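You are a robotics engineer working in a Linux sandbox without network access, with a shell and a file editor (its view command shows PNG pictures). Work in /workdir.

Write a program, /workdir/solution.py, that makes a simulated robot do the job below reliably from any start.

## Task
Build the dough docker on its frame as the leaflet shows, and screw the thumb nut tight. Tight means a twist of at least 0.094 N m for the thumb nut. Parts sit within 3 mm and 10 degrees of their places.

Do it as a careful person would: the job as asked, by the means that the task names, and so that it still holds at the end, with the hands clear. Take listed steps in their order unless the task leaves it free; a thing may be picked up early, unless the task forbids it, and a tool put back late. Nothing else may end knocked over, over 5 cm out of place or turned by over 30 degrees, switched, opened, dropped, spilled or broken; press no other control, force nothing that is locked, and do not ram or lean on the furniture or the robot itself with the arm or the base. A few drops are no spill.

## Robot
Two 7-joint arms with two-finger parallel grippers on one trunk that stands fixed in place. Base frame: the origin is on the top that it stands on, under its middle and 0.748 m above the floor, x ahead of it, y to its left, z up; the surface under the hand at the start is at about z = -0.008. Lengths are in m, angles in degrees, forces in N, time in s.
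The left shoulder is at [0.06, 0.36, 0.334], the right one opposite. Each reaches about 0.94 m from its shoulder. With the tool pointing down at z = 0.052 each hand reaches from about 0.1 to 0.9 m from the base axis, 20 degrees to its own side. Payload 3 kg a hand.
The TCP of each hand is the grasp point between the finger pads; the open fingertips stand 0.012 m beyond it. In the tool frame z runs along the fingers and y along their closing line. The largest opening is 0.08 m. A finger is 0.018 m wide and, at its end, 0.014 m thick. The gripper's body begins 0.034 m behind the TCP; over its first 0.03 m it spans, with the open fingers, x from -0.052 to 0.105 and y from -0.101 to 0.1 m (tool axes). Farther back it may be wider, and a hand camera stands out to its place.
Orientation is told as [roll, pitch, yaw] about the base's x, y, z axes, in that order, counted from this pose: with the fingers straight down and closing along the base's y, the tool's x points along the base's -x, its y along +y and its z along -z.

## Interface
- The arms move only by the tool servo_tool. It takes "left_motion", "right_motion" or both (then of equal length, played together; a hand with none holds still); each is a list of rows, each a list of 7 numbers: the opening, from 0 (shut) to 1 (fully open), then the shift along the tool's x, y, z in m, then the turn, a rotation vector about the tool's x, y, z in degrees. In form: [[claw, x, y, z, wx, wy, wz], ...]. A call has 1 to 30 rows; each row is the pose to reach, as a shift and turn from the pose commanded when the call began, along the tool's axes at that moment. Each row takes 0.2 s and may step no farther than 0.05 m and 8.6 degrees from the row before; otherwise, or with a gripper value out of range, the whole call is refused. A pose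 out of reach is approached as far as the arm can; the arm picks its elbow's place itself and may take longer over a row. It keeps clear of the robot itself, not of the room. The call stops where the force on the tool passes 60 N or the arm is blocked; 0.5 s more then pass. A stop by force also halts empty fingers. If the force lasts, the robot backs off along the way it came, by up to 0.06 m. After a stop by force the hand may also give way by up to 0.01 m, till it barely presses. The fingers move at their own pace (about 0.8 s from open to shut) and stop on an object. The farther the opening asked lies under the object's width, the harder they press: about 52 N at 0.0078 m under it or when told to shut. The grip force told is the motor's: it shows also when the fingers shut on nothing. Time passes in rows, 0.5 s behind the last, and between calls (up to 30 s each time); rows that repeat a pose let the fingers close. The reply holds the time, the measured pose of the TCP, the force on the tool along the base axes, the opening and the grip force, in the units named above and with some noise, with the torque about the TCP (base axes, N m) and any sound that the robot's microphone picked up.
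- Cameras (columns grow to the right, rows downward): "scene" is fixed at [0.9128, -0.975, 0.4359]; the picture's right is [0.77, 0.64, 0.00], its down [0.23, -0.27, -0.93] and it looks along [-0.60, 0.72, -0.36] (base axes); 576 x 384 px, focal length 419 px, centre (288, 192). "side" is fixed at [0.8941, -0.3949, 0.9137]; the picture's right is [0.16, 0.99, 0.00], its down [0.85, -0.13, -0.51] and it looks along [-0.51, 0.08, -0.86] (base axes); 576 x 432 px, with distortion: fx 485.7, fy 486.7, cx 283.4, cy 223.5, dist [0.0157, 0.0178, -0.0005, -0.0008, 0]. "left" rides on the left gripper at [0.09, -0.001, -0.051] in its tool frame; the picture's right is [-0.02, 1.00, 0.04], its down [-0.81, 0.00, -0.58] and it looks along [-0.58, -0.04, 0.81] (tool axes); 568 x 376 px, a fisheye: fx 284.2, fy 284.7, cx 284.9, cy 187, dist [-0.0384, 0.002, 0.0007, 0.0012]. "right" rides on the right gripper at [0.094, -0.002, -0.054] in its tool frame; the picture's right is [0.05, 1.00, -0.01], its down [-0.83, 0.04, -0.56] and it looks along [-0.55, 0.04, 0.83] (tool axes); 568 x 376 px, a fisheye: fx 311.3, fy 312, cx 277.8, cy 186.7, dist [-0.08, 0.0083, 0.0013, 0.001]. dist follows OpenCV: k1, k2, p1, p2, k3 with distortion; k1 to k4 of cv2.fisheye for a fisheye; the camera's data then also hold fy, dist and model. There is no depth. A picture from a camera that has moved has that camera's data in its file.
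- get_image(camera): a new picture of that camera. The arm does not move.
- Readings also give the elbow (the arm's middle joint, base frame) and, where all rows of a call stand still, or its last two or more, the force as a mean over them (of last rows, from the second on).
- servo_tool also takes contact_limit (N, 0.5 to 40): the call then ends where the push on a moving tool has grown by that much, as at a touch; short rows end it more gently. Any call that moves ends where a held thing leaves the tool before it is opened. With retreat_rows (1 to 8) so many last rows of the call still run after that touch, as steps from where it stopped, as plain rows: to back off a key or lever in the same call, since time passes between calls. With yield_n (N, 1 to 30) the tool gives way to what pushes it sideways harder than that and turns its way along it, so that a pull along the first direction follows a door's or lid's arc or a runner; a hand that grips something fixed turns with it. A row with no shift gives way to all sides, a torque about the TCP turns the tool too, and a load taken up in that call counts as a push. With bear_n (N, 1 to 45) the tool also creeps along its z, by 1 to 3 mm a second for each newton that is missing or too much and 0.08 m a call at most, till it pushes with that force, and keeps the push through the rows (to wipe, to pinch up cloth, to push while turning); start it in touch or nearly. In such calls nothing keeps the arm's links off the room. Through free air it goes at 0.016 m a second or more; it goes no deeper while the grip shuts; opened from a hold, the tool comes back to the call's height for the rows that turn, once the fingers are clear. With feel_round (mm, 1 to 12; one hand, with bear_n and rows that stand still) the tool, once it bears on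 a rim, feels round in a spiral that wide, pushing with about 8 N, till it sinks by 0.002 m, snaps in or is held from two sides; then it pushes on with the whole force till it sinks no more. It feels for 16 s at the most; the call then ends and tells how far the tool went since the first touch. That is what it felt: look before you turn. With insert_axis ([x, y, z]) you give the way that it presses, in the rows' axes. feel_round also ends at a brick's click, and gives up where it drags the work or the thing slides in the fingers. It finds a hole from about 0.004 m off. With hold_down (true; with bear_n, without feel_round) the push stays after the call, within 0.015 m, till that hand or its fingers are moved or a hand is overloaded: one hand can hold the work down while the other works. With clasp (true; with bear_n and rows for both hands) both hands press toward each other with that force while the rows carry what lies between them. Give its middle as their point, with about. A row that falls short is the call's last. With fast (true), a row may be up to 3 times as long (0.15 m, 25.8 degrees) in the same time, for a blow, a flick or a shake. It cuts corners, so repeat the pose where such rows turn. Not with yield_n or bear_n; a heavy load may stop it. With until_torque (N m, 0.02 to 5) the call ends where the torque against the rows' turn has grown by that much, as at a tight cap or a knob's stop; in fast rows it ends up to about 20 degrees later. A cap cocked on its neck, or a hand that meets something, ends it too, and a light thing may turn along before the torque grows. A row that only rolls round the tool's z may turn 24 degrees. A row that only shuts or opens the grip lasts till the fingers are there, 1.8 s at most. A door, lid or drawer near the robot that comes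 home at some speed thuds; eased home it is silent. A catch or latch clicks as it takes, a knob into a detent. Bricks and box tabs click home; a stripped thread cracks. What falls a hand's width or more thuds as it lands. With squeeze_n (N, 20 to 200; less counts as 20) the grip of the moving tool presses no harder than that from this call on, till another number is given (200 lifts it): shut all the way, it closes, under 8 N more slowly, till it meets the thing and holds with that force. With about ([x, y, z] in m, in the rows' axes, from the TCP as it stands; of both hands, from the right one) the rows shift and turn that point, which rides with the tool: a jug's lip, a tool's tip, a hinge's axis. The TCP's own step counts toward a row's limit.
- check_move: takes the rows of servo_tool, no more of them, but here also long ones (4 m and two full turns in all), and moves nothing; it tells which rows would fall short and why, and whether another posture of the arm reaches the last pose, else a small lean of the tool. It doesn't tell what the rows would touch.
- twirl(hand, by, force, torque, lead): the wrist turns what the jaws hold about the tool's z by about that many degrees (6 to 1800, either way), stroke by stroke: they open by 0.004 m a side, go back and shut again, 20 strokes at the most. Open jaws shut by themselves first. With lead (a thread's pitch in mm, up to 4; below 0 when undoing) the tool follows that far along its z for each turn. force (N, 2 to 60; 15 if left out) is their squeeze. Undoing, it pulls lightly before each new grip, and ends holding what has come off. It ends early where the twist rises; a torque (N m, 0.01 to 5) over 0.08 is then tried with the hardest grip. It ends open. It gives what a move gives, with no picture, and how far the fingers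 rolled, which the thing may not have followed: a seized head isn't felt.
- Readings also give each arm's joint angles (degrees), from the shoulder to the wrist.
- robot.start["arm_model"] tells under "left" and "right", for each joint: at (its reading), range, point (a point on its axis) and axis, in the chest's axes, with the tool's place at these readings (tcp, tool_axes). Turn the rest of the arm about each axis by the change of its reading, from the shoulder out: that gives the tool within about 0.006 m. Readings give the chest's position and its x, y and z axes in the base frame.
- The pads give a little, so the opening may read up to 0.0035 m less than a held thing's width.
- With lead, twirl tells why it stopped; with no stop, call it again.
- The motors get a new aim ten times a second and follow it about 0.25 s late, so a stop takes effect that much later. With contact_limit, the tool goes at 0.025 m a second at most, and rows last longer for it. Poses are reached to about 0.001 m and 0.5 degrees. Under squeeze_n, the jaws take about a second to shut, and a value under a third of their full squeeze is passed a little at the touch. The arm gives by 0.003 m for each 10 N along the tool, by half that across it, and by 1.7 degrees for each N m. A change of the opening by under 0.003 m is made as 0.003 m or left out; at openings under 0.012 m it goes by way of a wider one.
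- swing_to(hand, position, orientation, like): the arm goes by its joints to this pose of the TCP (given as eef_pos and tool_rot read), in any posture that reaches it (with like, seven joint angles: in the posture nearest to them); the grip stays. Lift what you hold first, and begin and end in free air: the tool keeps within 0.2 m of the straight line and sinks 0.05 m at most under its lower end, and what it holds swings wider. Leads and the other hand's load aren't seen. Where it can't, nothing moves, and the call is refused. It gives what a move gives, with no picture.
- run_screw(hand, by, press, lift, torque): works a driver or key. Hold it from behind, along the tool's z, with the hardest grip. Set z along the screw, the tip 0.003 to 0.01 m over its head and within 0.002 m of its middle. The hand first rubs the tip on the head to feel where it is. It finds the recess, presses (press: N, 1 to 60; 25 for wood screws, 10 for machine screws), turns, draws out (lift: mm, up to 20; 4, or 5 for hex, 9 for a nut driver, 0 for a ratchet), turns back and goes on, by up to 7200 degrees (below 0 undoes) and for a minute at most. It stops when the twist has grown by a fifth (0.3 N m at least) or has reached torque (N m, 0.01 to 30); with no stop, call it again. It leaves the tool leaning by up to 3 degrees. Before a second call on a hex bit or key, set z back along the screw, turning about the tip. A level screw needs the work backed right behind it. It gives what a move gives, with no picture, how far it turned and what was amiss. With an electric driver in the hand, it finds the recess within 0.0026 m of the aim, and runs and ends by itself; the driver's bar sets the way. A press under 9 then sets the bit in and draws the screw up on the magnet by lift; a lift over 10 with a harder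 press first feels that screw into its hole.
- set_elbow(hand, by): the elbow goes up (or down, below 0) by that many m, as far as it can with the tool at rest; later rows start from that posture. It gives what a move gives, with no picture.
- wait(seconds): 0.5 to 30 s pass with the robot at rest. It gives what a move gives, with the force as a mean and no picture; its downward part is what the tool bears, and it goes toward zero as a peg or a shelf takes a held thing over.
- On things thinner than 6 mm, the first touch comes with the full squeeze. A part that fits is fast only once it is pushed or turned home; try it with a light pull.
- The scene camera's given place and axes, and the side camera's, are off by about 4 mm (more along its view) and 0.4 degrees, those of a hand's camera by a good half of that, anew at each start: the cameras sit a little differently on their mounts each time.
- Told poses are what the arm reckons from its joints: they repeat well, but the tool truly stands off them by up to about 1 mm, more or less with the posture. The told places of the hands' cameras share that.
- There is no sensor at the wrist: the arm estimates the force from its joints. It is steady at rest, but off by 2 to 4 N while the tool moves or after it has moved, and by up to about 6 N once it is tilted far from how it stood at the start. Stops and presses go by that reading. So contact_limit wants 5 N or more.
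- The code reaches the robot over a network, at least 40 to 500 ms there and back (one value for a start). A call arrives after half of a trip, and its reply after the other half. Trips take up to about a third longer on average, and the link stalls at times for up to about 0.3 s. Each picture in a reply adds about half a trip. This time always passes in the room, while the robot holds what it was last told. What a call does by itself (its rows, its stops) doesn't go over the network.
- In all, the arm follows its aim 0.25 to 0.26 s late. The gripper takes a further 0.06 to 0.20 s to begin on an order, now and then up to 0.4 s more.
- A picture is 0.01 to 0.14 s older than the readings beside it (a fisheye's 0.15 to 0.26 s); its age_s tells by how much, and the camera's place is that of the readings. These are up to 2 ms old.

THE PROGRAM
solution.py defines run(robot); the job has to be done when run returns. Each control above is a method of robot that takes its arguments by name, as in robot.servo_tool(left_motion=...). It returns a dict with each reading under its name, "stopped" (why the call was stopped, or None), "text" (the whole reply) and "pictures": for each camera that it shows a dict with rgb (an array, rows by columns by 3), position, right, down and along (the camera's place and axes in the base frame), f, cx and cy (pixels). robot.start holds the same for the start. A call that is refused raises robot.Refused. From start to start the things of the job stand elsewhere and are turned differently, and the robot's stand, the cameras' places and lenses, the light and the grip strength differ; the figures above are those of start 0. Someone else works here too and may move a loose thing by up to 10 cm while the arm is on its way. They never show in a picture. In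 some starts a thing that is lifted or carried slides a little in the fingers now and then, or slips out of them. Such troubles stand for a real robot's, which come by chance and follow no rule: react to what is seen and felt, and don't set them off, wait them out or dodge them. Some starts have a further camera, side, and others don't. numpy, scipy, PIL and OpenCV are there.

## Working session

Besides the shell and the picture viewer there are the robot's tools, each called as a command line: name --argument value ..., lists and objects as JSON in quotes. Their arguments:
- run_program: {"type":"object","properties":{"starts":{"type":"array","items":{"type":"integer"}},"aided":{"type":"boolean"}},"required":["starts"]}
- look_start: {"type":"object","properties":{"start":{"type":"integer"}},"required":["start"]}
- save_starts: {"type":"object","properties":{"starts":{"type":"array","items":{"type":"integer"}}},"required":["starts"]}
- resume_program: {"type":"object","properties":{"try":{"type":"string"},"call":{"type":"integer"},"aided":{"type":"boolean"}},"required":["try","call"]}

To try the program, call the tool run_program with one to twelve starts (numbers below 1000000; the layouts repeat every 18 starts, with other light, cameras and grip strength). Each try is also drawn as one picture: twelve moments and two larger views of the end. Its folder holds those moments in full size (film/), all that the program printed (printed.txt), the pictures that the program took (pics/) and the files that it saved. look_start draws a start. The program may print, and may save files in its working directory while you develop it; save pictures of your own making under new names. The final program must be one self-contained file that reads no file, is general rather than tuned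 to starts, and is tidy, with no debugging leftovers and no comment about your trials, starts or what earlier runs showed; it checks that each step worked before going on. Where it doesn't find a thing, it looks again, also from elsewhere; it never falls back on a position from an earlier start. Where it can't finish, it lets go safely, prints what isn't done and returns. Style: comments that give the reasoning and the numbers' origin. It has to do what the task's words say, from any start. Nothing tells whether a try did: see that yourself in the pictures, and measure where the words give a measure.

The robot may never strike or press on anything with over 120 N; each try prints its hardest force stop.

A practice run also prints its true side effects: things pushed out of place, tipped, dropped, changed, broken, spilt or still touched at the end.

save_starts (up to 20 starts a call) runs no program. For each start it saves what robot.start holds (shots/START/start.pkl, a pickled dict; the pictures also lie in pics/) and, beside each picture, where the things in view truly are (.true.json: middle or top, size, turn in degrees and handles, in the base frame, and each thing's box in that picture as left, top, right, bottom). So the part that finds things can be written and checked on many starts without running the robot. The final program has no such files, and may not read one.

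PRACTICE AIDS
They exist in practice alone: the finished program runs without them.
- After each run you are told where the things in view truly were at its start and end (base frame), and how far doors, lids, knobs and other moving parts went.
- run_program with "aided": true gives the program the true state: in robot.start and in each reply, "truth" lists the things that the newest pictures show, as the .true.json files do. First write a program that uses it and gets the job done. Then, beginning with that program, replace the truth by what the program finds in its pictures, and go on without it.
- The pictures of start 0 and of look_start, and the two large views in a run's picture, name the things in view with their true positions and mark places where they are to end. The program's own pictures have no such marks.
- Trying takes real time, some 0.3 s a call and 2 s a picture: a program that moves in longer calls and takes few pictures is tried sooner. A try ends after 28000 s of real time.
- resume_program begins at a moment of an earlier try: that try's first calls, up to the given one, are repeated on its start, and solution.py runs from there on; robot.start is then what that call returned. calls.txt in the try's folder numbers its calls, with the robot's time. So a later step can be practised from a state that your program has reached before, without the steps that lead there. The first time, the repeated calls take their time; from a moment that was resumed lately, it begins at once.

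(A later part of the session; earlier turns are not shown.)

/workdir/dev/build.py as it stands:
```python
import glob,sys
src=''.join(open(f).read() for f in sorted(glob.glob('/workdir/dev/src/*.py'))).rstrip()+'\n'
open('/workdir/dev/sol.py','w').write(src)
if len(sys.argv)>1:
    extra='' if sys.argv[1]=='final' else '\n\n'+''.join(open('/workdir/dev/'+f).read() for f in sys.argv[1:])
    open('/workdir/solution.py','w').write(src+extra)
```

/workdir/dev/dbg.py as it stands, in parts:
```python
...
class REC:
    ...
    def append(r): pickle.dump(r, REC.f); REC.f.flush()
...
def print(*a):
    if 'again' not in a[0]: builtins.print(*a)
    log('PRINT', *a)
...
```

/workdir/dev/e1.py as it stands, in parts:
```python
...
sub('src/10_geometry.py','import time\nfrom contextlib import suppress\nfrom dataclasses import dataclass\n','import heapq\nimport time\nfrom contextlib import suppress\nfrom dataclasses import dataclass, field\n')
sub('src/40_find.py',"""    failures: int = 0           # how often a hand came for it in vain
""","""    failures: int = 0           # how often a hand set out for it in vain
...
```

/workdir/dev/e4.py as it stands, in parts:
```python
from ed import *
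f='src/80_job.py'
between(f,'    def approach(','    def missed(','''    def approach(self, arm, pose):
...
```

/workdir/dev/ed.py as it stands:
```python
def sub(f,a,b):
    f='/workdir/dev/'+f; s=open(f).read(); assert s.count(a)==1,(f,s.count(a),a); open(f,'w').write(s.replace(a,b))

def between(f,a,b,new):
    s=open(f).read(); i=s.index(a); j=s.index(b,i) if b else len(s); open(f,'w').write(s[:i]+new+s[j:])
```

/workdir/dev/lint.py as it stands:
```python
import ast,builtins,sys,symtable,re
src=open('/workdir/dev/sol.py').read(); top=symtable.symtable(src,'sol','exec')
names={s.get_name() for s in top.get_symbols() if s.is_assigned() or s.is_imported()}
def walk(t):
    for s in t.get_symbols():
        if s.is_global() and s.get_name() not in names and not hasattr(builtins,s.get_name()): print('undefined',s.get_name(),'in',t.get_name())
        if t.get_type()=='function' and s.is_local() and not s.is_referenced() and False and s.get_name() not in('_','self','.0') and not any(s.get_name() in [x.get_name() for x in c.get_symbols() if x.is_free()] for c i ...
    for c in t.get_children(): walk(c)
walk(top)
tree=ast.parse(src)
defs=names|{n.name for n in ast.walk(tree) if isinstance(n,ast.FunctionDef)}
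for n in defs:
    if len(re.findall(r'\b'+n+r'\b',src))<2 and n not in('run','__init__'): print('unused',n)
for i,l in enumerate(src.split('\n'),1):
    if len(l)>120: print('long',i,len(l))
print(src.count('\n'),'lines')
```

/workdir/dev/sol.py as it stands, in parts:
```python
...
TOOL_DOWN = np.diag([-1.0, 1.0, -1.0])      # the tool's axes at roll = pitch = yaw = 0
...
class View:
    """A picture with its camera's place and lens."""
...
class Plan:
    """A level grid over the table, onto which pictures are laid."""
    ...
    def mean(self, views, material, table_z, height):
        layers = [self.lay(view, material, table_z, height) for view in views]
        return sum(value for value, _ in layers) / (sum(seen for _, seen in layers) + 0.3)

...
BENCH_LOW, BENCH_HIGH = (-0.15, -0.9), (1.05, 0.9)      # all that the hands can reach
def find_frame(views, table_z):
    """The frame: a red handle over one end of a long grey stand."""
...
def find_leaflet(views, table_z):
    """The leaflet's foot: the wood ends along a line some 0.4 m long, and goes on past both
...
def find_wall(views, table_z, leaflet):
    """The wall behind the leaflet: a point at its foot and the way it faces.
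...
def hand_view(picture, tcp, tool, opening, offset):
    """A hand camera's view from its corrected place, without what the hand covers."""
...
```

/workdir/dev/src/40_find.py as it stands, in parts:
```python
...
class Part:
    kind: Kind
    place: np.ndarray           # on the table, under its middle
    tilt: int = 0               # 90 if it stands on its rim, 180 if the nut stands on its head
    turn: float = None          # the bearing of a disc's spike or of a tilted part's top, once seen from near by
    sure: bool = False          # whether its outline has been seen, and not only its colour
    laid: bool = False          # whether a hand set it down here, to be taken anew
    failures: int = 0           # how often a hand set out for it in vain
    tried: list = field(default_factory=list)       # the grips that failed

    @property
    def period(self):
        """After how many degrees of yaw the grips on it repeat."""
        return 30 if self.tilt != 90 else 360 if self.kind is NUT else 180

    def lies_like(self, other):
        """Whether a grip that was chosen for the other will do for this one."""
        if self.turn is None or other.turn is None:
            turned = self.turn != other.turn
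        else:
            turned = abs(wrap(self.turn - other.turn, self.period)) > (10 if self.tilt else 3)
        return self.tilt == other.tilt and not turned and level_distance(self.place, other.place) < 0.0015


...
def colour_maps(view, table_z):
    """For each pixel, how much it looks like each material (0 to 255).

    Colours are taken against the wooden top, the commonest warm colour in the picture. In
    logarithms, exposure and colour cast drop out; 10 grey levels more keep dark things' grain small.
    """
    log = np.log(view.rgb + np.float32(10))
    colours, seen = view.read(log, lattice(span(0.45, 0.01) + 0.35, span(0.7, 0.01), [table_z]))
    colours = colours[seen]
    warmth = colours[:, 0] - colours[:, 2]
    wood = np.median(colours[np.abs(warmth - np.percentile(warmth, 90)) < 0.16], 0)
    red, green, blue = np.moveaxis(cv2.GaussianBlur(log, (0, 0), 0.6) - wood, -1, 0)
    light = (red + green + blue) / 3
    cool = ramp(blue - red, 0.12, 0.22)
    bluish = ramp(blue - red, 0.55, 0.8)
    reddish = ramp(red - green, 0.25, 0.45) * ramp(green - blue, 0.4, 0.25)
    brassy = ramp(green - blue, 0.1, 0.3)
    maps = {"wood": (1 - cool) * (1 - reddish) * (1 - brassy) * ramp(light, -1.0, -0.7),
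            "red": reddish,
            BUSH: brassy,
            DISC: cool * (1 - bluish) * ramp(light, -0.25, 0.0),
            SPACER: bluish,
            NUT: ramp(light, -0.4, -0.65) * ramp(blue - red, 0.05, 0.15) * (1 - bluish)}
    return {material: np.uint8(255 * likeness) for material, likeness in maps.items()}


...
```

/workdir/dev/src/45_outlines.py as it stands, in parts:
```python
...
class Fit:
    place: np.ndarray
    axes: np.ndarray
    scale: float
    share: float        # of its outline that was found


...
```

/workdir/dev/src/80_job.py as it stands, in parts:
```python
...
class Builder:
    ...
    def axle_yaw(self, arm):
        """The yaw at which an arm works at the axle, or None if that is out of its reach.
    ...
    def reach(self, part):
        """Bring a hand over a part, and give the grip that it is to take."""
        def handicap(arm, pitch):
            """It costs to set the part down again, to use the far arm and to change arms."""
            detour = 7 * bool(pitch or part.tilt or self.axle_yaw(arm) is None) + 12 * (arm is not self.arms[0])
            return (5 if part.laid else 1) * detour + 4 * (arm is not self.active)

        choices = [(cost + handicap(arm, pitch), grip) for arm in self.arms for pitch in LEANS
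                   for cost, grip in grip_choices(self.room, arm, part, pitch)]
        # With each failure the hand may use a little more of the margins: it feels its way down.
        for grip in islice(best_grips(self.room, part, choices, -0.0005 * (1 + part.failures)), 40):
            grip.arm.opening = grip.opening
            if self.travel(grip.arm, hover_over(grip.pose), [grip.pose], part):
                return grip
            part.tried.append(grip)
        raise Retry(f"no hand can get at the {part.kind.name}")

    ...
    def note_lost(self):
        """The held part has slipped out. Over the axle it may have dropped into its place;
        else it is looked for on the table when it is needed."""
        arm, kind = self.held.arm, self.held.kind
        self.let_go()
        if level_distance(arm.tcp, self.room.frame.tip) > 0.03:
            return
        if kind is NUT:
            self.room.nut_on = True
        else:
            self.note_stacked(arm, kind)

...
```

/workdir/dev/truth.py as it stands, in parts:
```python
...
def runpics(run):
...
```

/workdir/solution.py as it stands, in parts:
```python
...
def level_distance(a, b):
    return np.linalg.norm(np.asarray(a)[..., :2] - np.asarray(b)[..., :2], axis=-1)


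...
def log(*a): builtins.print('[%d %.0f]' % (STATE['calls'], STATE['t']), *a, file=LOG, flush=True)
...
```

```bash
cd /workdir/dev; python3 - <<'EOF'
from ed import *
sub('src/40_find.py','    colours = colours[seen]\n','    colours = colours[seen] if seen.any() else log.reshape(-1, 3)\n')
sub('src/80_job.py','        if level_distance(arm.tcp, self.room.frame.tip) > 0.03:\n','        if level_distance(arm.tcp, self.room.frame.tip) > 0.03 or self.axle_yaw(arm) is None:\n')
sub('src/45_outlines.py','    share: float        # of its outline that was found\n','    share: float        # of its outline that was found: 0.4 to 0.9 if it is there, up to 0.3 from stray edges\n')
sub('src/40_find.py','    failures: int = 0           # how often a hand set out for it in vain','    attempts: int = 0           # how often a hand has set out for it')
EOF
sed -i 's/\.failures/.attempts/g' src/*.py; sed -i 's/# With each failure the hand/# With each attempt the hand/' src/80_job.py
python3 build.py final; python3 lint.py; cd ..; python3 -c "import solution"; grep -n -i "truth\|open(\|pickle\|debug\|start [0-9]\|run [0-9]\|TODO" solution.py; wc -l solution.py; rm -rf __pycache__
```

```text
1767 lines
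1767 solution.py
```

run_program --starts '[401,402,403,404,405,406,407,408,409,410,411,412]'

```text
start 401: the program ran to its end; ended at 1055 s after 578 calls; force stops 0; side effects: none; picture: runs/035_start401/film.png
truly, at the start (base frame, m): end bush middle [0.223, 0.008, -0.004], turned 17.0 degrees; spiked disc middle [0.586, 0.461, -0.002], turned 179.0 degrees; spacer middle [0.337, 0.251, -0.003], turned 37.0 degrees; spiked disc middle [0.487, 0.392, -0.002], turned 94.0 degrees; spacer middle [0.307, 0.035, -0.003], turned 119.0 degrees; spiked disc middle [0.38, 0.358, -0.002], turned -55.0 degrees; spacer middle [0.436, 0.175, -0.003], turned 90.0 degrees; spiked disc middle [0.457, 0.08, -0.002], turned 161.0 degrees; spacer middle [0.217, 0.289, -0.003], turned 33.0 degrees; spiked disc middle [0.469, 0.491, -0.002], turned -88.0 degrees; spacer middle [0.288, 0.346, -0.003], turned -145.0 degrees; spiked disc middle [0.186, 0.169, -0.002], turned 21.0 degrees; end bush middle [0.485, 0.183, -0.004], turned 92.0 degrees; thumb nut middle [0.388, 0.046, 0.003], turned -55.0 degrees; leaflet middle [0.565, -0.042, 0.128], turned -131.0 degrees; docker frame middle [0.321, 0.148, 0.091], turned -133.0 degrees
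truly, at the end (base frame, m): end bush middle [0.392, 0.222, 0.16], turned 14.0 degrees; spiked disc middle [0.392, 0.222, 0.15], turned 165.0 degrees; spacer middle [0.392, 0.222, 0.139], turned 28.0 degrees; spiked disc middle [0.392, 0.222, 0.085], turned 77.0 degrees; spacer middle [0.392, 0.222, 0.117], turned -97.0 degrees; spiked disc middle [0.391, 0.222, 0.041], turned -14.0 degrees; spacer middle [0.392, 0.222, 0.096], turned 179.0 degrees; spiked disc middle [0.391, 0.222, 0.063], turned 136.0 degrees; spacer middle [0.391, 0.222, 0.074], turned -147.0 degrees; spiked disc middle [0.392, 0.222, 0.128], turned -104.0 degrees; spacer middle [0.391, 0.222, 0.052], turned -174.0 degrees; spiked disc middle [0.392, 0.222, 0.107], turned 16.0 degrees; end bush middle [0.391, 0.222, 0.032], turned 76.0 degrees; thumb nut middle [0.392, 0.222, 0.178], turned -44.0 degrees
All parts are on the axle, and the thumb nut is tight.

start 402: the program ran to its end; ended at 1058 s after 554 calls; force stops 0; side effects: none; picture: runs/035_start402/film.png
truly, at the start (base frame, m): end bush middle [0.383, -0.454, -0.002], turned 99.0 degrees; spiked disc middle [0.174, 0.102, -0.001], turned 66.0 degrees; spacer middle [0.312, -0.329, -0.001], turned 130.0 degrees; spiked disc middle [0.315, -0.08, -0.001], turned -141.0 degrees; spacer middle [0.461, -0.086, -0.001], turned 135.0 degrees; spiked disc middle [0.143, -0.025, -0.001], turned -175.0 degrees; spacer middle [0.589, -0.328, -0.001], turned -135.0 degrees; spiked disc middle [0.255, -0.413, -0.001], turned -36.0 degrees; spacer middle [0.566, -0.192, -0.001], turned 76.0 degrees; spiked disc middle [0.24, -0.102, -0.001], turned 174.0 degrees; spacer middle [0.521, -0.167, -0.001],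 turned -31.0 degrees; spiked disc middle [0.189, -0.225, -0.001], turned -77.0 degrees; end bush middle [0.44, -0.198, -0.002], turned 1.0 degrees; thumb nut middle [0.585, -0.246, 0.005], turned -158.0 degrees; leaflet middle [0.658, -0.019, 0.127], turned -49.0 degrees; docker frame middle [0.399, -0.226, 0.09], turned -45.0 degrees
truly, at the end (base frame, m): end bush middle [0.328, -0.156, 0.157], turned 99.0 degrees; spiked disc middle [0.328, -0.156, 0.148], turned 46.0 degrees; spacer middle [0.329, -0.156, 0.074], turned 119.0 degrees; spiked disc middle [0.329, -0.156, 0.042], turned -104.0 degrees; spacer middle [0.329, -0.156, 0.052], turned 159.0 degrees; spiked disc middle [0.328, -0.156, 0.105], turned 136.0 degrees; spiked disc middle [0.328, -0.156, 0.126], turned -74.0 degrees; spacer middle [0.328, -0.156, 0.116], turned 78.0 degrees; spiked disc middle [0.329, -0.156, 0.063], turned 166.0 degrees; spacer middle [0.328, -0.156, 0.095], turned 58.0 degrees; spiked disc middle [0.328, -0.156, 0.084], turned -74.0 degrees; end bush middle [0.329, -0.156, 0.032], turned 107.0 degrees; thumb nut middle [0.329, -0.156, 0.175], turned -63.0 degrees
All parts are on the axle, and the thumb nut is tight.

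start 403: the program ran to its end; ended at 1298 s after 538 calls; force stops 0; side effects: none; picture: runs/035_start403/film.png
truly, at the start (base frame, m): end bush middle [0.431, -0.022, -0.005], turned -165.0 degrees; spiked disc middle [0.239, 0.538, -0.004], turned -101.0 degrees; spacer middle [0.28, -0.037, -0.004], turned -90.0 degrees; spiked disc middle [0.261, 0.649, -0.004], turned 152.0 degrees; spacer middle [0.373, -0.056, -0.004], turned -168.0 degrees; spiked disc middle [0.271, 0.444, -0.004], turned 152.0 degrees; spacer middle [0.376, 0.059, -0.004], turned 31.0 degrees; spiked disc middle [0.505, 0.434, -0.004], turned -81.0 degrees; spacer middle [0.487, 0.176, -0.004], turned 30.0 degrees; spiked disc middle [0.526, 0.285, -0.004], turned -161.0 degrees; spacer middle [0.291, 0.07, -0.004], turned 159.0 degrees; spiked disc middle [0.462, 0.588, -0.004], turned -171.0 degrees; end bush middle [0.332, 0.371, -0.005], turned 37.0 degrees; thumb nut middle [0.252, 0.289, 0.001], turned 9.0 degrees; docker frame middle [0.392, 0.247, 0.08], turned -96.0 degrees
truly, at the end (base frame, m): end bush middle [0.4, 0.337, 0.142], turned -163.0 degrees; spiked disc middle [0.4, 0.337, 0.113], turned -125.0 degrees; spacer middle [0.4, 0.337, 0.104], turned -89.0 degrees; spiked disc middle [0.4, 0.337, 0.133], turned 145.0 degrees; spacer middle [0.4, 0.337, 0.123], turned -167.0 degrees; spiked disc middle [0.401, 0.337, 0.074], turned 146.0 degrees; spacer middle [0.401, 0.338, 0.065], turned 31.0 degrees; spiked disc middle [0.401, 0.337, 0.055], turned -95.0 degrees; spacer middle [0.402, 0.337, 0.045], turned 137.0 degrees; spiked disc middle [0.401, 0.337, 0.035], turned 176.0 degrees; spacer middle [0.401, 0.337, 0.084],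 turned -170.0 degrees; spiked disc middle [0.401, 0.337, 0.094], turned 175.0 degrees; end bush middle [0.402, 0.337, 0.027], turned 83.0 degrees; thumb nut middle [0.4, 0.337, 0.158], turned -69.0 degrees
All parts are on the axle, and the thumb nut is tight.

start 404: the program ran to its end; ended at 1245 s after 612 calls; force stops 0; side effects: none; picture: runs/035_start404/film.png
truly, at the start (base frame, m): end bush middle [0.432, 0.37, 0.001], turned -96.0 degrees; spiked disc middle [0.765, 0.303, 0.003], turned 68.0 degrees; spacer middle [0.209, 0.026, 0.002], turned 125.0 degrees; spiked disc middle [0.656, 0.245, 0.003], turned -48.0 degrees; spacer middle [0.577, 0.323, 0.002], turned 161.0 degrees; spiked disc middle [0.467, 0.054, 0.003], turned 168.0 degrees; spacer middle [0.314, 0.017, 0.002], turned -97.0 degrees; spiked disc middle [0.184, 0.178, 0.003], turned 65.0 degrees; spacer middle [0.018, 0.144, 0.002], turned 124.0 degrees; spiked disc middle [0.409, 0.004, 0.003], turned 139.0 degrees; spacer middle [0.332, -0.035, 0.002], turned 68.0 degrees; spiked disc middle [0.466, 0.45, 0.003], turned 38.0 degrees; end bush middle [0.263, 0.038, 0.001], turned -10.0 degrees; thumb nut middle [0.378, 0.264, 0.008], turned -163.0 degrees; leaflet middle [0.632, -0.068, 0.131], turned -139.0 degrees; docker frame middle [0.363, 0.126, 0.086], turned -141.0 degrees
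truly, at the end (base frame, m): end bush middle [0.434, 0.182, 0.033], turned -105.0 degrees; spiked disc middle [0.435, 0.181, 0.1], turned 68.0 degrees; spacer middle [0.435, 0.181, 0.109], turned 171.0 degrees; spiked disc middle [0.435, 0.182, 0.061], turned -52.0 degrees; spacer middle [0.434, 0.182, 0.051], turned 141.0 degrees; spiked disc middle [0.435, 0.182, 0.042], turned -172.0 degrees; spacer middle [0.435, 0.182, 0.071], turned 82.0 degrees; spiked disc middle [0.435, 0.181, 0.08], turned 39.0 degrees; spacer middle [0.435, 0.181, 0.129], turned 108.0 degrees; spiked disc middle [0.435, 0.181, 0.119], turned -112.0 degrees; spacer middle [0.435, 0.181, 0.09], turned 113.0 degrees; spiked disc middle [0.435, 0.181, 0.138], turned 8.0 degrees; end bush middle [0.436, 0.181, 0.147], turned 76.0 degrees; thumb nut middle [0.436, 0.18, 0.163], turned 153.0 degrees
Trying again: the spiked disc slipped out of the fingers.
Trying again: the spiked disc slipped out of the fingers.
Trying again: the end bush has slid in the fingers.
All parts are on the axle, and the thumb nut is tight.

start 405: the program ran to its end; ended at 983 s after 545 calls; force stops 0; side effects: none; picture: runs/035_start405/film.png
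truly, at the start (base frame, m): end bush middle [0.575, -0.257, -0.005], turned -153.0 degrees; spiked disc middle [0.284, -0.108, -0.004], turned -93.0 degrees; spacer middle [0.696, -0.343, -0.004], turned 91.0 degrees; spiked disc middle [0.189, 0.024, -0.004], turned 55.0 degrees; spacer middle [0.649, -0.41, -0.004], turned 37.0 degrees; spiked disc middle [0.402, -0.112, -0.004], turned -105.0 degrees; spacer middle [0.418, -0.296, -0.004], turned 48.0 degrees; spiked disc middle [0.409, 0.031, -0.004], turned 70.0 degrees; spacer middle [0.495, -0.097, -0.004], turned 50.0 degrees; spiked disc middle [0.691, -0.56, -0.004], turned -148.0 degrees; spacer middle [0.564, -0.143, -0.004], turned 77.0 degrees; spiked disc middle [0.285, -0.284, -0.004], turned -151.0 degrees; end bush middle [0.651, -0.343, -0.005], turned -26.0 degrees; thumb nut middle [0.457, -0.408, 0.001], turned -63.0 degrees; leaflet middle [0.738, -0.058, 0.129], turned -47.0 degrees; docker frame middle [0.5, -0.294, 0.084], turned -49.0 degrees
truly, at the end (base frame, m): end bush middle [0.44, -0.221, 0.149], turned 71.0 degrees; spiked disc middle [0.439, -0.222, 0.078], turned -110.0 degrees; spacer middle [0.44, -0.221, 0.13], turned 92.0 degrees; spiked disc middle [0.44, -0.221, 0.14], turned -49.0 degrees; spacer middle [0.44, -0.222, 0.109], turned 83.0 degrees; spiked disc middle [0.439, -0.223, 0.037], turned -109.0 degrees; spacer middle [0.439, -0.222, 0.048], turned 80.0 degrees; spiked disc middle [0.439, -0.222, 0.099], turned 72.0 degrees; spacer middle [0.439, -0.222, 0.068], turned 62.0 degrees; spiked disc middle [0.44, -0.222, 0.119], turned -138.0 degrees; spacer middle [0.439, -0.221, 0.089], turned 76.0 degrees; spiked disc middle [0.439, -0.222, 0.058], turned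 -20.0 degrees; end bush middle [0.438, -0.222, 0.028], turned 63.0 degrees; thumb nut middle [0.441, -0.221, 0.166], turned -135.0 degrees
Trying again: the end bush was not seen clearly.
Trying again: the spiked disc slipped out of the fingers.
All parts are on the axle, and the thumb nut is tight.

start 406: the program ran to its end; ended at 1266 s after 725 calls; force stops 0; side effects: none; picture: runs/035_start406/film.png
truly, at the start (base frame, m): end bush middle [0.631, -0.223, -0.005], turned -17.0 degrees; spiked disc middle [0.161, 0.105, -0.004], turned -129.0 degrees; spacer middle [0.423, -0.067, -0.004], turned -44.0 degrees; spiked disc middle [0.096, 0.172, -0.004], turned 131.0 degrees; spacer middle [0.349, -0.36, -0.004], turned -136.0 degrees; spiked disc middle [0.144, -0.01, -0.004], turned 174.0 degrees; spacer middle [0.348, 0.022, -0.004], turned -32.0 degrees; spiked disc middle [0.47, -0.128, -0.004], turned -13.0 degrees; spacer middle [0.388, 0.072, -0.004], turned 176.0 degrees; spiked disc middle [0.46, -0.018, -0.004], turned 10.0 degrees; spacer middle [0.37, -0.274, -0.004], turned 176.0 degrees; spiked disc middle [0.302, -0.152, -0.004], turned 44.0 degrees; end bush middle [0.226, -0.09, -0.005], turned -70.0 degrees; thumb nut middle [0.453, -0.346, 0.001], turned -22.0 degrees; leaflet middle [0.632, 0.048, 0.115], turned -36.0 degrees; docker frame middle [0.347, -0.112, 0.08], turned -47.0 degrees
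truly, at the end (base frame, m): end bush middle [0.284, -0.045, 0.142], turned -17.0 degrees; spiked disc middle [0.283, -0.045, 0.094], turned -168.0 degrees; spacer middle [0.284, -0.045, 0.064], turned -149.0 degrees; spiked disc middle [0.283, -0.045, 0.133], turned -165.0 degrees; spacer middle [0.283, -0.045, 0.123], turned -47.0 degrees; spiked disc middle [0.284, -0.045, 0.055], turned 44.0 degrees; spacer middle [0.284, -0.045, 0.045], turned -49.0 degrees; spiked disc middle [0.284, -0.045, 0.113], turned -16.0 degrees; spacer middle [0.284, -0.045, 0.084], turned -96.0 degrees; spiked disc middle [0.284, -0.045, 0.074], turned 43.0 degrees; spacer middle [0.284, -0.045, 0.103], turned 162.0 degrees; spiked disc middle [0.284, -0.045, 0.035], turned 103.0 degrees; end bush middle [0.284, -0.044, 0.026], turned -17.0 degrees; thumb nut middle [0.283, -0.045, 0.158], turned 45.0 degrees
Trying again: the spiked disc slipped out of the fingers.
Trying again: the spiked disc slipped out of the fingers.
Trying again: the spiked disc was not seen clearly.
Trying again: the spiked disc was not seen clearly.
Trying again: the spiked disc was not seen clearly.
Trying again: the spacer slipped out of the fingers.
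All parts are on the axle, and the thumb nut is tight.

start 407: the program ran to its end; ended at 997 s after 564 calls; force stops 0; side effects: none; picture: runs/035_start407/film.png
truly, at the start (base frame, m): end bush middle [0.454, -0.474, 0.001], turned 73.0 degrees; spiked disc middle [0.571, -0.134, 0.003], turned 130.0 degrees; spacer middle [0.541, -0.059, 0.002], turned 146.0 degrees; spiked disc middle [0.349, -0.081, 0.003], turned -23.0 degrees; spacer middle [0.73, -0.339, 0.002], turned 137.0 degrees; spiked disc middle [0.645, -0.393, 0.003], turned 41.0 degrees; spacer middle [0.356, -0.203, 0.002], turned 96.0 degrees; spiked disc middle [0.631, -0.271, 0.003], turned 164.0 degrees; spacer middle [0.832, -0.297, 0.002], turned 164.0 degrees; spiked disc middle [0.52, -0.415, 0.003], turned 113.0 degrees; spacer middle [0.698, -0.183, 0.002], turned 90.0 degrees; spiked disc middle [0.237, -0.142, 0.003], turned -95.0 degrees; end bush middle [0.21, 0.029, 0.001], turned -22.0 degrees; thumb nut middle [0.458, -0.095, 0.008], turned 24.0 degrees; docker frame middle [0.5, -0.248, 0.093], turned -39.0 degrees; leaflet middle [0.688, 0.048, 0.127], turned -41.0 degrees
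truly, at the end (base frame, m): end bush middle [0.423, -0.186, 0.036], turned 118.0 degrees; spiked disc middle [0.424, -0.186, 0.066], turned 113.0 degrees; spacer middle [0.424, -0.186, 0.077], turned 146.0 degrees; spiked disc middle [0.424, -0.186, 0.045], turned -38.0 degrees; spacer middle [0.424, -0.186, 0.119], turned 136.0 degrees; spiked disc middle [0.424, -0.185, 0.15], turned 21.0 degrees; spacer middle [0.424, -0.186, 0.056], turned 98.0 degrees; spiked disc middle [0.424, -0.186, 0.087], turned 111.0 degrees; spacer middle [0.424, -0.185, 0.14], turned 164.0 degrees; spiked disc middle [0.424, -0.186, 0.108], turned 111.0 degrees; spacer middle [0.424, -0.186, 0.098], turned 90.0 degrees; spiked disc middle [0.424, -0.186, 0.129], turned -68.0 degrees; end bush middle [0.424, -0.185, 0.16], turned -21.0 degrees; thumb nut middle [0.424, -0.185, 0.177], turned -20.0 degrees
Trying again: the spiked disc is no longer where it was.
Trying again: the spiked disc has slid in the fingers.
Trying again: the end bush has slid in the fingers.
All parts are on the axle, and the thumb nut is tight.

start 408: the program ran to its end; ended at 1171 s after 528 calls; force stops 0; side effects: none; picture: runs/035_start408/film.png
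truly, at the start (base frame, m): end bush middle [0.253, -0.247, 0.001], turned 2.0 degrees; spiked disc middle [0.139, 0.0, 0.003], turned 120.0 degrees; spacer middle [0.558, -0.48, 0.002], turned 31.0 degrees; spiked disc middle [0.052, -0.204, 0.003], turned 56.0 degrees; spacer middle [0.535, -0.359, 0.002], turned 104.0 degrees; spiked disc middle [0.633, -0.473, 0.003], turned -177.0 degrees; spacer middle [0.474, -0.108, 0.002], turned 155.0 degrees; spiked disc middle [0.495, -0.241, 0.003], turned 13.0 degrees; spacer middle [0.416, -0.077, 0.002], turned -113.0 degrees; spiked disc middle [0.281, -0.343, 0.003], turned -21.0 degrees; spacer middle [0.318, -0.163, 0.002], turned -150.0 degrees; spiked disc middle [0.66, -0.379, 0.003], turned 71.0 degrees; end bush middle [0.2, -0.074, 0.001], turned 147.0 degrees; thumb nut middle [0.425, -0.181, 0.008], turned -86.0 degrees; docker frame middle [0.416, -0.311, 0.089], turned -50.0 degrees; leaflet middle [0.627, -0.02, 0.123], turned -49.0 degrees
truly, at the end (base frame, m): end bush middle [0.356, -0.238, 0.034], turned -48.0 degrees; spiked disc middle [0.356, -0.238, 0.103], turned 100.0 degrees; spacer middle [0.357, -0.238, 0.133], turned 16.0 degrees; spiked disc middle [0.356, -0.238, 0.083], turned -49.0 degrees; spacer middle [0.357, -0.237, 0.113], turned 127.0 degrees; spiked disc middle [0.357, -0.238, 0.143], turned -170.0 degrees; spacer middle [0.356, -0.238, 0.093], turned 157.0 degrees; spiked disc middle [0.356, -0.238, 0.063], turned 10.0 degrees; spacer middle [0.356, -0.238, 0.073], turned -113.0 degrees; spiked disc middle [0.356, -0.239, 0.043], turned 100.0 degrees; spacer middle [0.356, -0.238, 0.053], turned 89.0 degrees; spiked disc middle [0.357, -0.238, 0.123], turned 71.0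 degrees; end bush middle [0.357, -0.237, 0.153], turned 146.0 degrees; thumb nut middle [0.357, -0.237, 0.169], turned -163.0 degrees
Trying again: the spacer is no longer where it was.
All parts are on the axle, and the thumb nut is tight.

start 409: the program ran to its end; ended at 1066 s after 587 calls; force stops 0; side effects: none; picture: runs/035_start409/film.png
truly, at the start (base frame, m): end bush middle [0.499, -0.382, 0.003], turned -177.0 degrees; spiked disc middle [0.307, -0.081, 0.005], turned 27.0 degrees; spacer middle [0.234, -0.382, 0.004], turned -32.0 degrees; spiked disc middle [0.225, 0.014, 0.005], turned 107.0 degrees; spacer middle [0.506, -0.552, 0.004], turned 49.0 degrees; spiked disc middle [0.228, -0.247, 0.005], turned -104.0 degrees; spacer middle [0.271, -0.449, 0.004], turned -124.0 degrees; spiked disc middle [0.483, -0.002, 0.005], turned -79.0 degrees; spacer middle [0.491, -0.451, 0.004], turned 60.0 degrees; spiked disc middle [0.435, -0.2, 0.005], turned -51.0 degrees; spacer middle [0.348, -0.516, 0.004], turned -15.0 degrees; spiked disc middle [0.42, -0.111, 0.005], turned -39.0 degrees; end bush middle [0.41, -0.41, 0.003], turned -150.0 degrees; thumb nut middle [0.451, -0.279, 0.01], turned 169.0 degrees; docker frame middle [0.353, -0.375, 0.095], turned -88.0 degrees; leaflet middle [0.68, -0.336, 0.124], turned -78.0 degrees
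truly, at the end (base frame, m): end bush middle [0.351, -0.277, 0.161], turned -171.0 degrees; spiked disc middle [0.351, -0.277, 0.109], turned 32.0 degrees; spacer middle [0.351, -0.277, 0.057], turned 47.0 degrees; spiked disc middle [0.351, -0.277, 0.151], turned 92.0 degrees; spacer middle [0.351, -0.277, 0.141], turned 48.0 degrees; spiked disc middle [0.351, -0.277, 0.068], turned 91.0 degrees; spacer middle [0.351, -0.276, 0.078], turned -23.0 degrees; spiked disc middle [0.351, -0.277, 0.13], turned -88.0 degrees; spacer middle [0.351, -0.277, 0.099], turned 58.0 degrees; spiked disc middle [0.351, -0.277, 0.047], turned -89.0 degrees; spacer middle [0.351, -0.277, 0.12], turned -46.0 degrees; spiked disc middle [0.351, -0.277, 0.089], turned -59.0 degrees; end bush middle [0.351, -0.277, 0.037], turned 79.0 degrees; thumb nut middle [0.351, -0.277, 0.178], turned -75.0 degrees
All parts are on the axle, and the thumb nut is tight.

start 410: the program ran to its end; ended at 1021 s after 550 calls; force stops 0; side effects: none; picture: runs/035_start410/film.png
truly, at the start (base frame, m): end bush middle [0.209, 0.183, 0.0], turned 177.0 degrees; spiked disc middle [0.583, 0.191, 0.001], turned -86.0 degrees; spacer middle [0.521, 0.399, 0.001], turned 177.0 degrees; spiked disc middle [0.56, 0.523, 0.001], turned -1.0 degrees; spacer middle [0.643, 0.441, 0.001], turned -169.0 degrees; spiked disc middle [0.504, 0.211, 0.001], turned 127.0 degrees; spacer middle [0.441, 0.107, 0.001], turned 108.0 degrees; spiked disc middle [0.251, -0.034, 0.001], turned 42.0 degrees; spacer middle [0.238, 0.131, 0.001], turned -124.0 degrees; spiked disc middle [0.291, 0.464, 0.001], turned -73.0 degrees; spacer middle [0.292, 0.086, 0.001], turned 113.0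 degrees; spiked disc middle [0.313, 0.368, 0.001], turned -60.0 degrees; end bush middle [0.066, 0.105, 0.0], turned 59.0 degrees; thumb nut middle [0.478, 0.063, 0.007], turned -80.0 degrees; docker frame middle [0.406, 0.217, 0.09], turned -136.0 degrees; leaflet middle [0.671, 0.011, 0.128], turned -142.0 degrees
truly, at the end (base frame, m): end bush middle [0.477, 0.285, 0.034], turned -168.0 degrees; spiked disc middle [0.477, 0.284, 0.064], turned -76.0 degrees; spacer middle [0.476, 0.284, 0.053], turned 176.0 degrees; spiked disc middle [0.477, 0.284, 0.105], turned -15.0 degrees; spacer middle [0.477, 0.284, 0.094], turned -169.0 degrees; spiked disc middle [0.477, 0.285, 0.043], turned -76.0 degrees; spacer middle [0.477, 0.284, 0.074], turned -117.0 degrees; spiked disc middle [0.478, 0.283, 0.146], turned 44.0 degrees; spacer middle [0.477, 0.284, 0.115], turned -151.0 degrees; spiked disc middle [0.478, 0.284, 0.125], turned -106.0 degrees; spacer middle [0.478, 0.283, 0.136], turned 127.0 degrees; spiked disc middle [0.477, 0.284, 0.084], turned -17.0 degrees; end bush middle [0.478, 0.283, 0.155], turned -1.0 degrees; thumb nut middle [0.478, 0.283, 0.173], turned 127.0 degrees
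Trying again: the spacer is no longer where it was.
All parts are on the axle, and the thumb nut is tight.

start 411: the program ran to its end; ended at 183 s after 94 calls; force stops 3, the hardest at 91 N; side effects: none; picture: runs/035_start411/film.png
truly, at the start (base frame, m): end bush middle [0.414, -0.494, 0.004], turned 68.0 degrees; spiked disc middle [0.109, -0.054, 0.005], turned 154.0 degrees; spacer middle [0.42, -0.319, 0.005], turned 154.0 degrees; spiked disc middle [0.476, -0.196, 0.005], turned -58.0 degrees; spacer middle [0.167, -0.202, 0.005], turned -94.0 degrees; spiked disc middle [0.336, -0.267, 0.005], turned 18.0 degrees; spacer middle [0.272, -0.434, 0.005], turned 111.0 degrees; spiked disc middle [0.446, -0.094, 0.005], turned -166.0 degrees; spacer middle [0.618, -0.198, 0.005], turned 81.0 degrees; spiked disc middle [0.637, -0.4, 0.005], turned -72.0 degrees; spacer middle [0.264, -0.279, 0.005], turned -72.0 degrees; spiked disc middle [0.217, -0.132, 0.005], turned 37.0 degrees; end bush middle [0.596, -0.305, 0.004], turned 72.0 degrees; thumb nut middle [0.412, -0.371, 0.01], turned -19.0 degrees; leaflet middle [0.617, 0.028, 0.13], turned -45.0 degrees; docker frame middle [0.454, -0.261, 0.09], turned -46.0 degrees
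truly, at the end (base frame, m): end bush middle [0.414, -0.494, 0.004], turned 68.0 degrees; spiked disc middle [0.109, -0.054, 0.005], turned 154.0 degrees; spacer middle [0.42, -0.319, 0.005], turned 154.0 degrees; spiked disc middle [0.476, -0.196, 0.005], turned -58.0 degrees; spacer middle [0.167, -0.202, 0.005], turned -94.0 degrees; spiked disc middle [0.336, -0.267, 0.005], turned 18.0 degrees; spacer middle [0.272, -0.434, 0.005], turned 111.0 degrees; spiked disc middle [0.446, -0.094, 0.005], turned -166.0 degrees; spacer middle [0.618, -0.198, 0.005], turned 81.0 degrees; spiked disc middle [0.637, -0.4, 0.005], turned -72.0 degrees; spacer middle [0.264, -0.279, 0.005], turned -72.0 degrees; spiked disc middle [0.217, -0.132, 0.005], turned 37.0 degrees; end bush middle [0.596, -0.305, 0.004], turned 72.0 degrees; thumb nut middle [0.412, -0.371, 0.01], turned -19.0 degrees
Looking again: the left hand did not get through.
Looking again: the left hand did not get through.
Not done: the arms keep meeting something that the cameras do not show. Still to be fitted: end bush, spiked disc, spacer, spiked disc, spacer, spiked disc, spacer, spiked disc, spacer, spiked disc, spacer, spiked disc, end bush, thumb nut.

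start 412: the program ran to its end; ended at 1312 s after 713 calls; force stops 0; side effects: none; picture: runs/035_start412/film.png
truly, at the start (base frame, m): end bush middle [0.476, -0.444, -0.003], turned -35.0 degrees; spiked disc middle [0.067, -0.173, -0.001], turned 65.0 degrees; spacer middle [0.324, -0.459, -0.002], turned -139.0 degrees; spiked disc middle [0.334, 0.135, -0.001], turned -145.0 degrees; spacer middle [0.342, -0.494, -0.002], turned 33.0 degrees; spiked disc middle [0.232, -0.285, -0.001], turned 49.0 degrees; spacer middle [0.47, -0.153, -0.002], turned 106.0 degrees; spiked disc middle [0.169, -0.179, -0.001], turned -94.0 degrees; spacer middle [0.231, -0.178, -0.002], turned -126.0 degrees; spiked disc middle [0.308, -0.295, -0.001], turned -91.0 degrees; spacer middle [0.338, -0.39, -0.002], turned -110.0 degrees; spiked disc middle [0.06, 0.083, -0.001], turned -114.0 degrees; end bush middle [0.386, -0.065, -0.003], turned -46.0 degrees; thumb nut middle [0.534, -0.207, 0.004], turned 48.0 degrees; leaflet middle [0.616, -0.033, 0.117], turned -51.0 degrees; docker frame middle [0.401, -0.23, 0.083], turned -47.0 degrees
truly, at the end (base frame, m): end bush middle [0.342, -0.162, 0.145], turned -36.0 degrees; spiked disc middle [0.342, -0.163, 0.077], turned 101.0 degrees; spacer middle [0.342, -0.162, 0.107], turned -139.0 degrees; spiked disc middle [0.342, -0.162, 0.136], turned -168.0 degrees; spacer middle [0.342, -0.162, 0.126], turned 17.0 degrees; spiked disc middle [0.342, -0.163, 0.097], turned -78.0 degrees; spacer middle [0.342, -0.163, 0.067], turned 150.0 degrees; spiked disc middle [0.342, -0.163, 0.058], turned -48.0 degrees; spacer middle [0.341, -0.163, 0.048], turned 172.0 degrees; spiked disc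 middle [0.341, -0.163, 0.038], turned -139.0 degrees; spacer middle [0.342, -0.163, 0.087], turned -52.0 degrees; spiked disc middle [0.342, -0.162, 0.116], turned -47.0 degrees; end bush middle [0.341, -0.163, 0.029], turned -4.0 degrees; thumb nut middle [0.343, -0.162, 0.161], turned -74.0 degrees
Trying again: the spiked disc has slid in the fingers.
Trying again: the spiked disc slipped out of the fingers.
Trying again: the spiked disc has slid in the fingers.
Trying again: the spiked disc slipped out of the fingers.
Trying again: the thumb nut has slid in the fingers.
All parts are on the axle, and the thumb nut is tight.
```

```bash
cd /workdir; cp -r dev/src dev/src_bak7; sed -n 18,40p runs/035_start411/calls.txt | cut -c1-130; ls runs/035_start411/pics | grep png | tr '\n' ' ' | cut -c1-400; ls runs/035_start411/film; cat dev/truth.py
```

```text
18 26.1 s get_image
19 29.0 s servo_tool
20 29.5 s get_image
21 32.4 s servo_tool
22 34.3 s swing_to
23 34.8 s get_image
24 37.8 s servo_tool
25 38.3 s get_image
26 46.7 s check_move
27 49.7 s servo_tool
28 52.5 s servo_tool
29 54.3 s servo_tool
30 55.5 s servo_tool
31 55.6 s get_image
32 55.8 s get_image
33 56.4 s get_image
34 57.5 s servo_tool
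35 61.3 s servo_tool
36 65.1 s servo_tool
37 67.2 s swing_to
38 67.7 s get_image
39 70.7 s servo_tool
40 72.2 s swing_to
000_left.png 000_right.png 000_scene.png 000_side.png 001_scene.png 002_side.png 003_left.png 006_left.png 009_left.png 013_left.png 015_left.png 017_right.png 022_right.png 024_right.png 028_right.png 031_right.png 039_scene.png 040_side.png 041_right.png 048_right.png 051_right.png 055_right.png 059_right.png 060_left.png 064_left.png 067_left.png 070_left.png 074_left.png 079_scene.png 080_side
00_0s.png
01_12s.png
02_24s.png
03_47s.png
04_56s.png
05_73s.png
06_87s.png
07_104s.png
08_115s.png
09_138s.png
10_155s.png
11_183s.png
import pickle, json, glob, os
def load(s):
    d=pickle.load(open(f'/workdir/shots/{s}/start.pkl','rb'))
    th={}
    for f in glob.glob(f'/workdir/shots/{s}/pics/*.true.json'):
        for t in json.load(open(f))['things']:
            th[(t['name'],tuple(t['centre']))]=t
    return d,list(th.values())
def starts(): return sorted(int(x) for x in os.listdir('/workdir/shots'))
import numpy as np, cv2
def runpics(run):
    out=[]
    for f in sorted(glob.glob(f'/workdir/runs/{run}/pics/*.png'),key=lambda f:(int(os.path.basename(f).split('_')[0]),f)):
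        p=json.load(open(f[:-4]+'.json'))
        for k in('position','right','down','along','dist'):
            if k in p: p[k]=np.array(p[k])
        p['rgb']=np.ascontiguousarray(cv2.imread(f)[:,:,::-1]); p['name']=os.path.basename(f)[:-4]; out.append(p)
    return out
```

```bash
cd /workdir/dev; cat > t_411.py <<'EOF'
from rec import *; from truth import runpics
def survey_views(run,last):
    ps=runpics(run); out=[]; first={p['name'][4:]:p for p in ps if p['name'][:3]=='000'}
    for p in ps:
        n,cam=p['name'].split('_')
        if not 1<=int(n)<=last: continue
        v=View(p)
        if cam in('left','right'):
            q=View(first[cam]); T0=TOOL_DOWN; tool=v.axes.T@q.axes@T0; tcp=v.position-tool@[.092,0,-.052]
            v=hand_view(p,tcp,tool,.08,np.zeros(3))
        out.append(v)
    return out
if __name__=='__main__':
    np.set_printoptions(precision=3)
    for last in (31,74):
        vs=survey_views('035_start411',last); lf=find_leaflet(vs,-.005); print(len(vs),find_frame(vs,-.005).foot,lf,find_wall(vs,-.005,lf))
    vs=survey_views('034_start303',99)[:12]; lf=find_leaflet(vs,-.005); print(lf,find_wall(vs,-.005,lf))
    im=cv2.imread('../runs/035_start411/film/04_56s.png'); print(im.shape); cv2.imwrite('../view/a.png',im)
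EOF
python3 t_411.py
```

```text
12 [ 0.392 -0.198 -0.005] (array([ 0.206, -0.631, -0.005]), np.float64(46.0), np.float64(0.396)) (array([ 0.138, -0.783, -0.005]), np.float64(66.0))Traceback (most recent call last):
  File "/workdir/dev/t_411.py", line 16, in <module>
    vs=survey_views('035_start411',last); lf=find_leaflet(vs,-.005); print(len(vs),find_frame(vs,-.005).foot,lf,find_wall(vs,-.005,lf))
                                             ~~~~~~~~~~~~^^^^^^^^^^
  File "/workdir/dev/sol.py", line 448, in find_leaflet
    raise Retry("the leaflet was not seen")
sol.Retry: the leaflet was not seen
```

View /workdir/view/a.png

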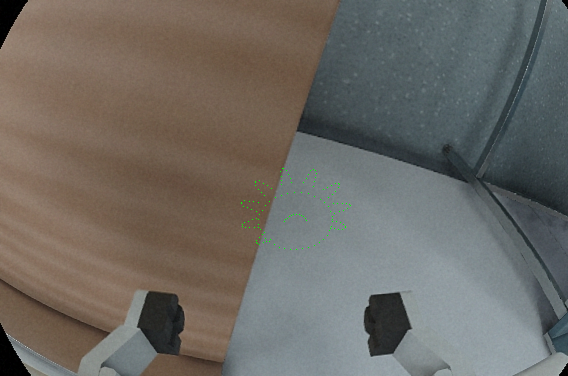

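```bash
cd /workdir/dev; cat > t_411b.py <<'EOF'
from t_411 import *
vs=survey_views('035_start411',31); plan=Plan(BENCH_LOW,BENCH_HIGH,.004)
w=plan.mean(vs,'wood',-.005,0.)[::-1,::-1]; w=cv2.cvtColor((w*255).astype(np.uint8),cv2.COLOR_GRAY2BGR)
ts=[cv2.resize(np.hstack([v.rgb[:,:,::-1],cv2.cvtColor(v.materials['wood'],cv2.COLOR_GRAY2BGR)]),(300,100),interpolation=cv2.INTER_AREA) for v in vs]
g=np.vstack([np.hstack(ts[i:i+3]) for i in (0,3,6,9)])
cv2.imwrite('../view/a.png',np.vstack([g,np.hstack([w,np.zeros((w.shape[0],900-w.shape[1],3),np.uint8)])]))
EOF
python3 t_411b.py
```

```text
(no output)
```

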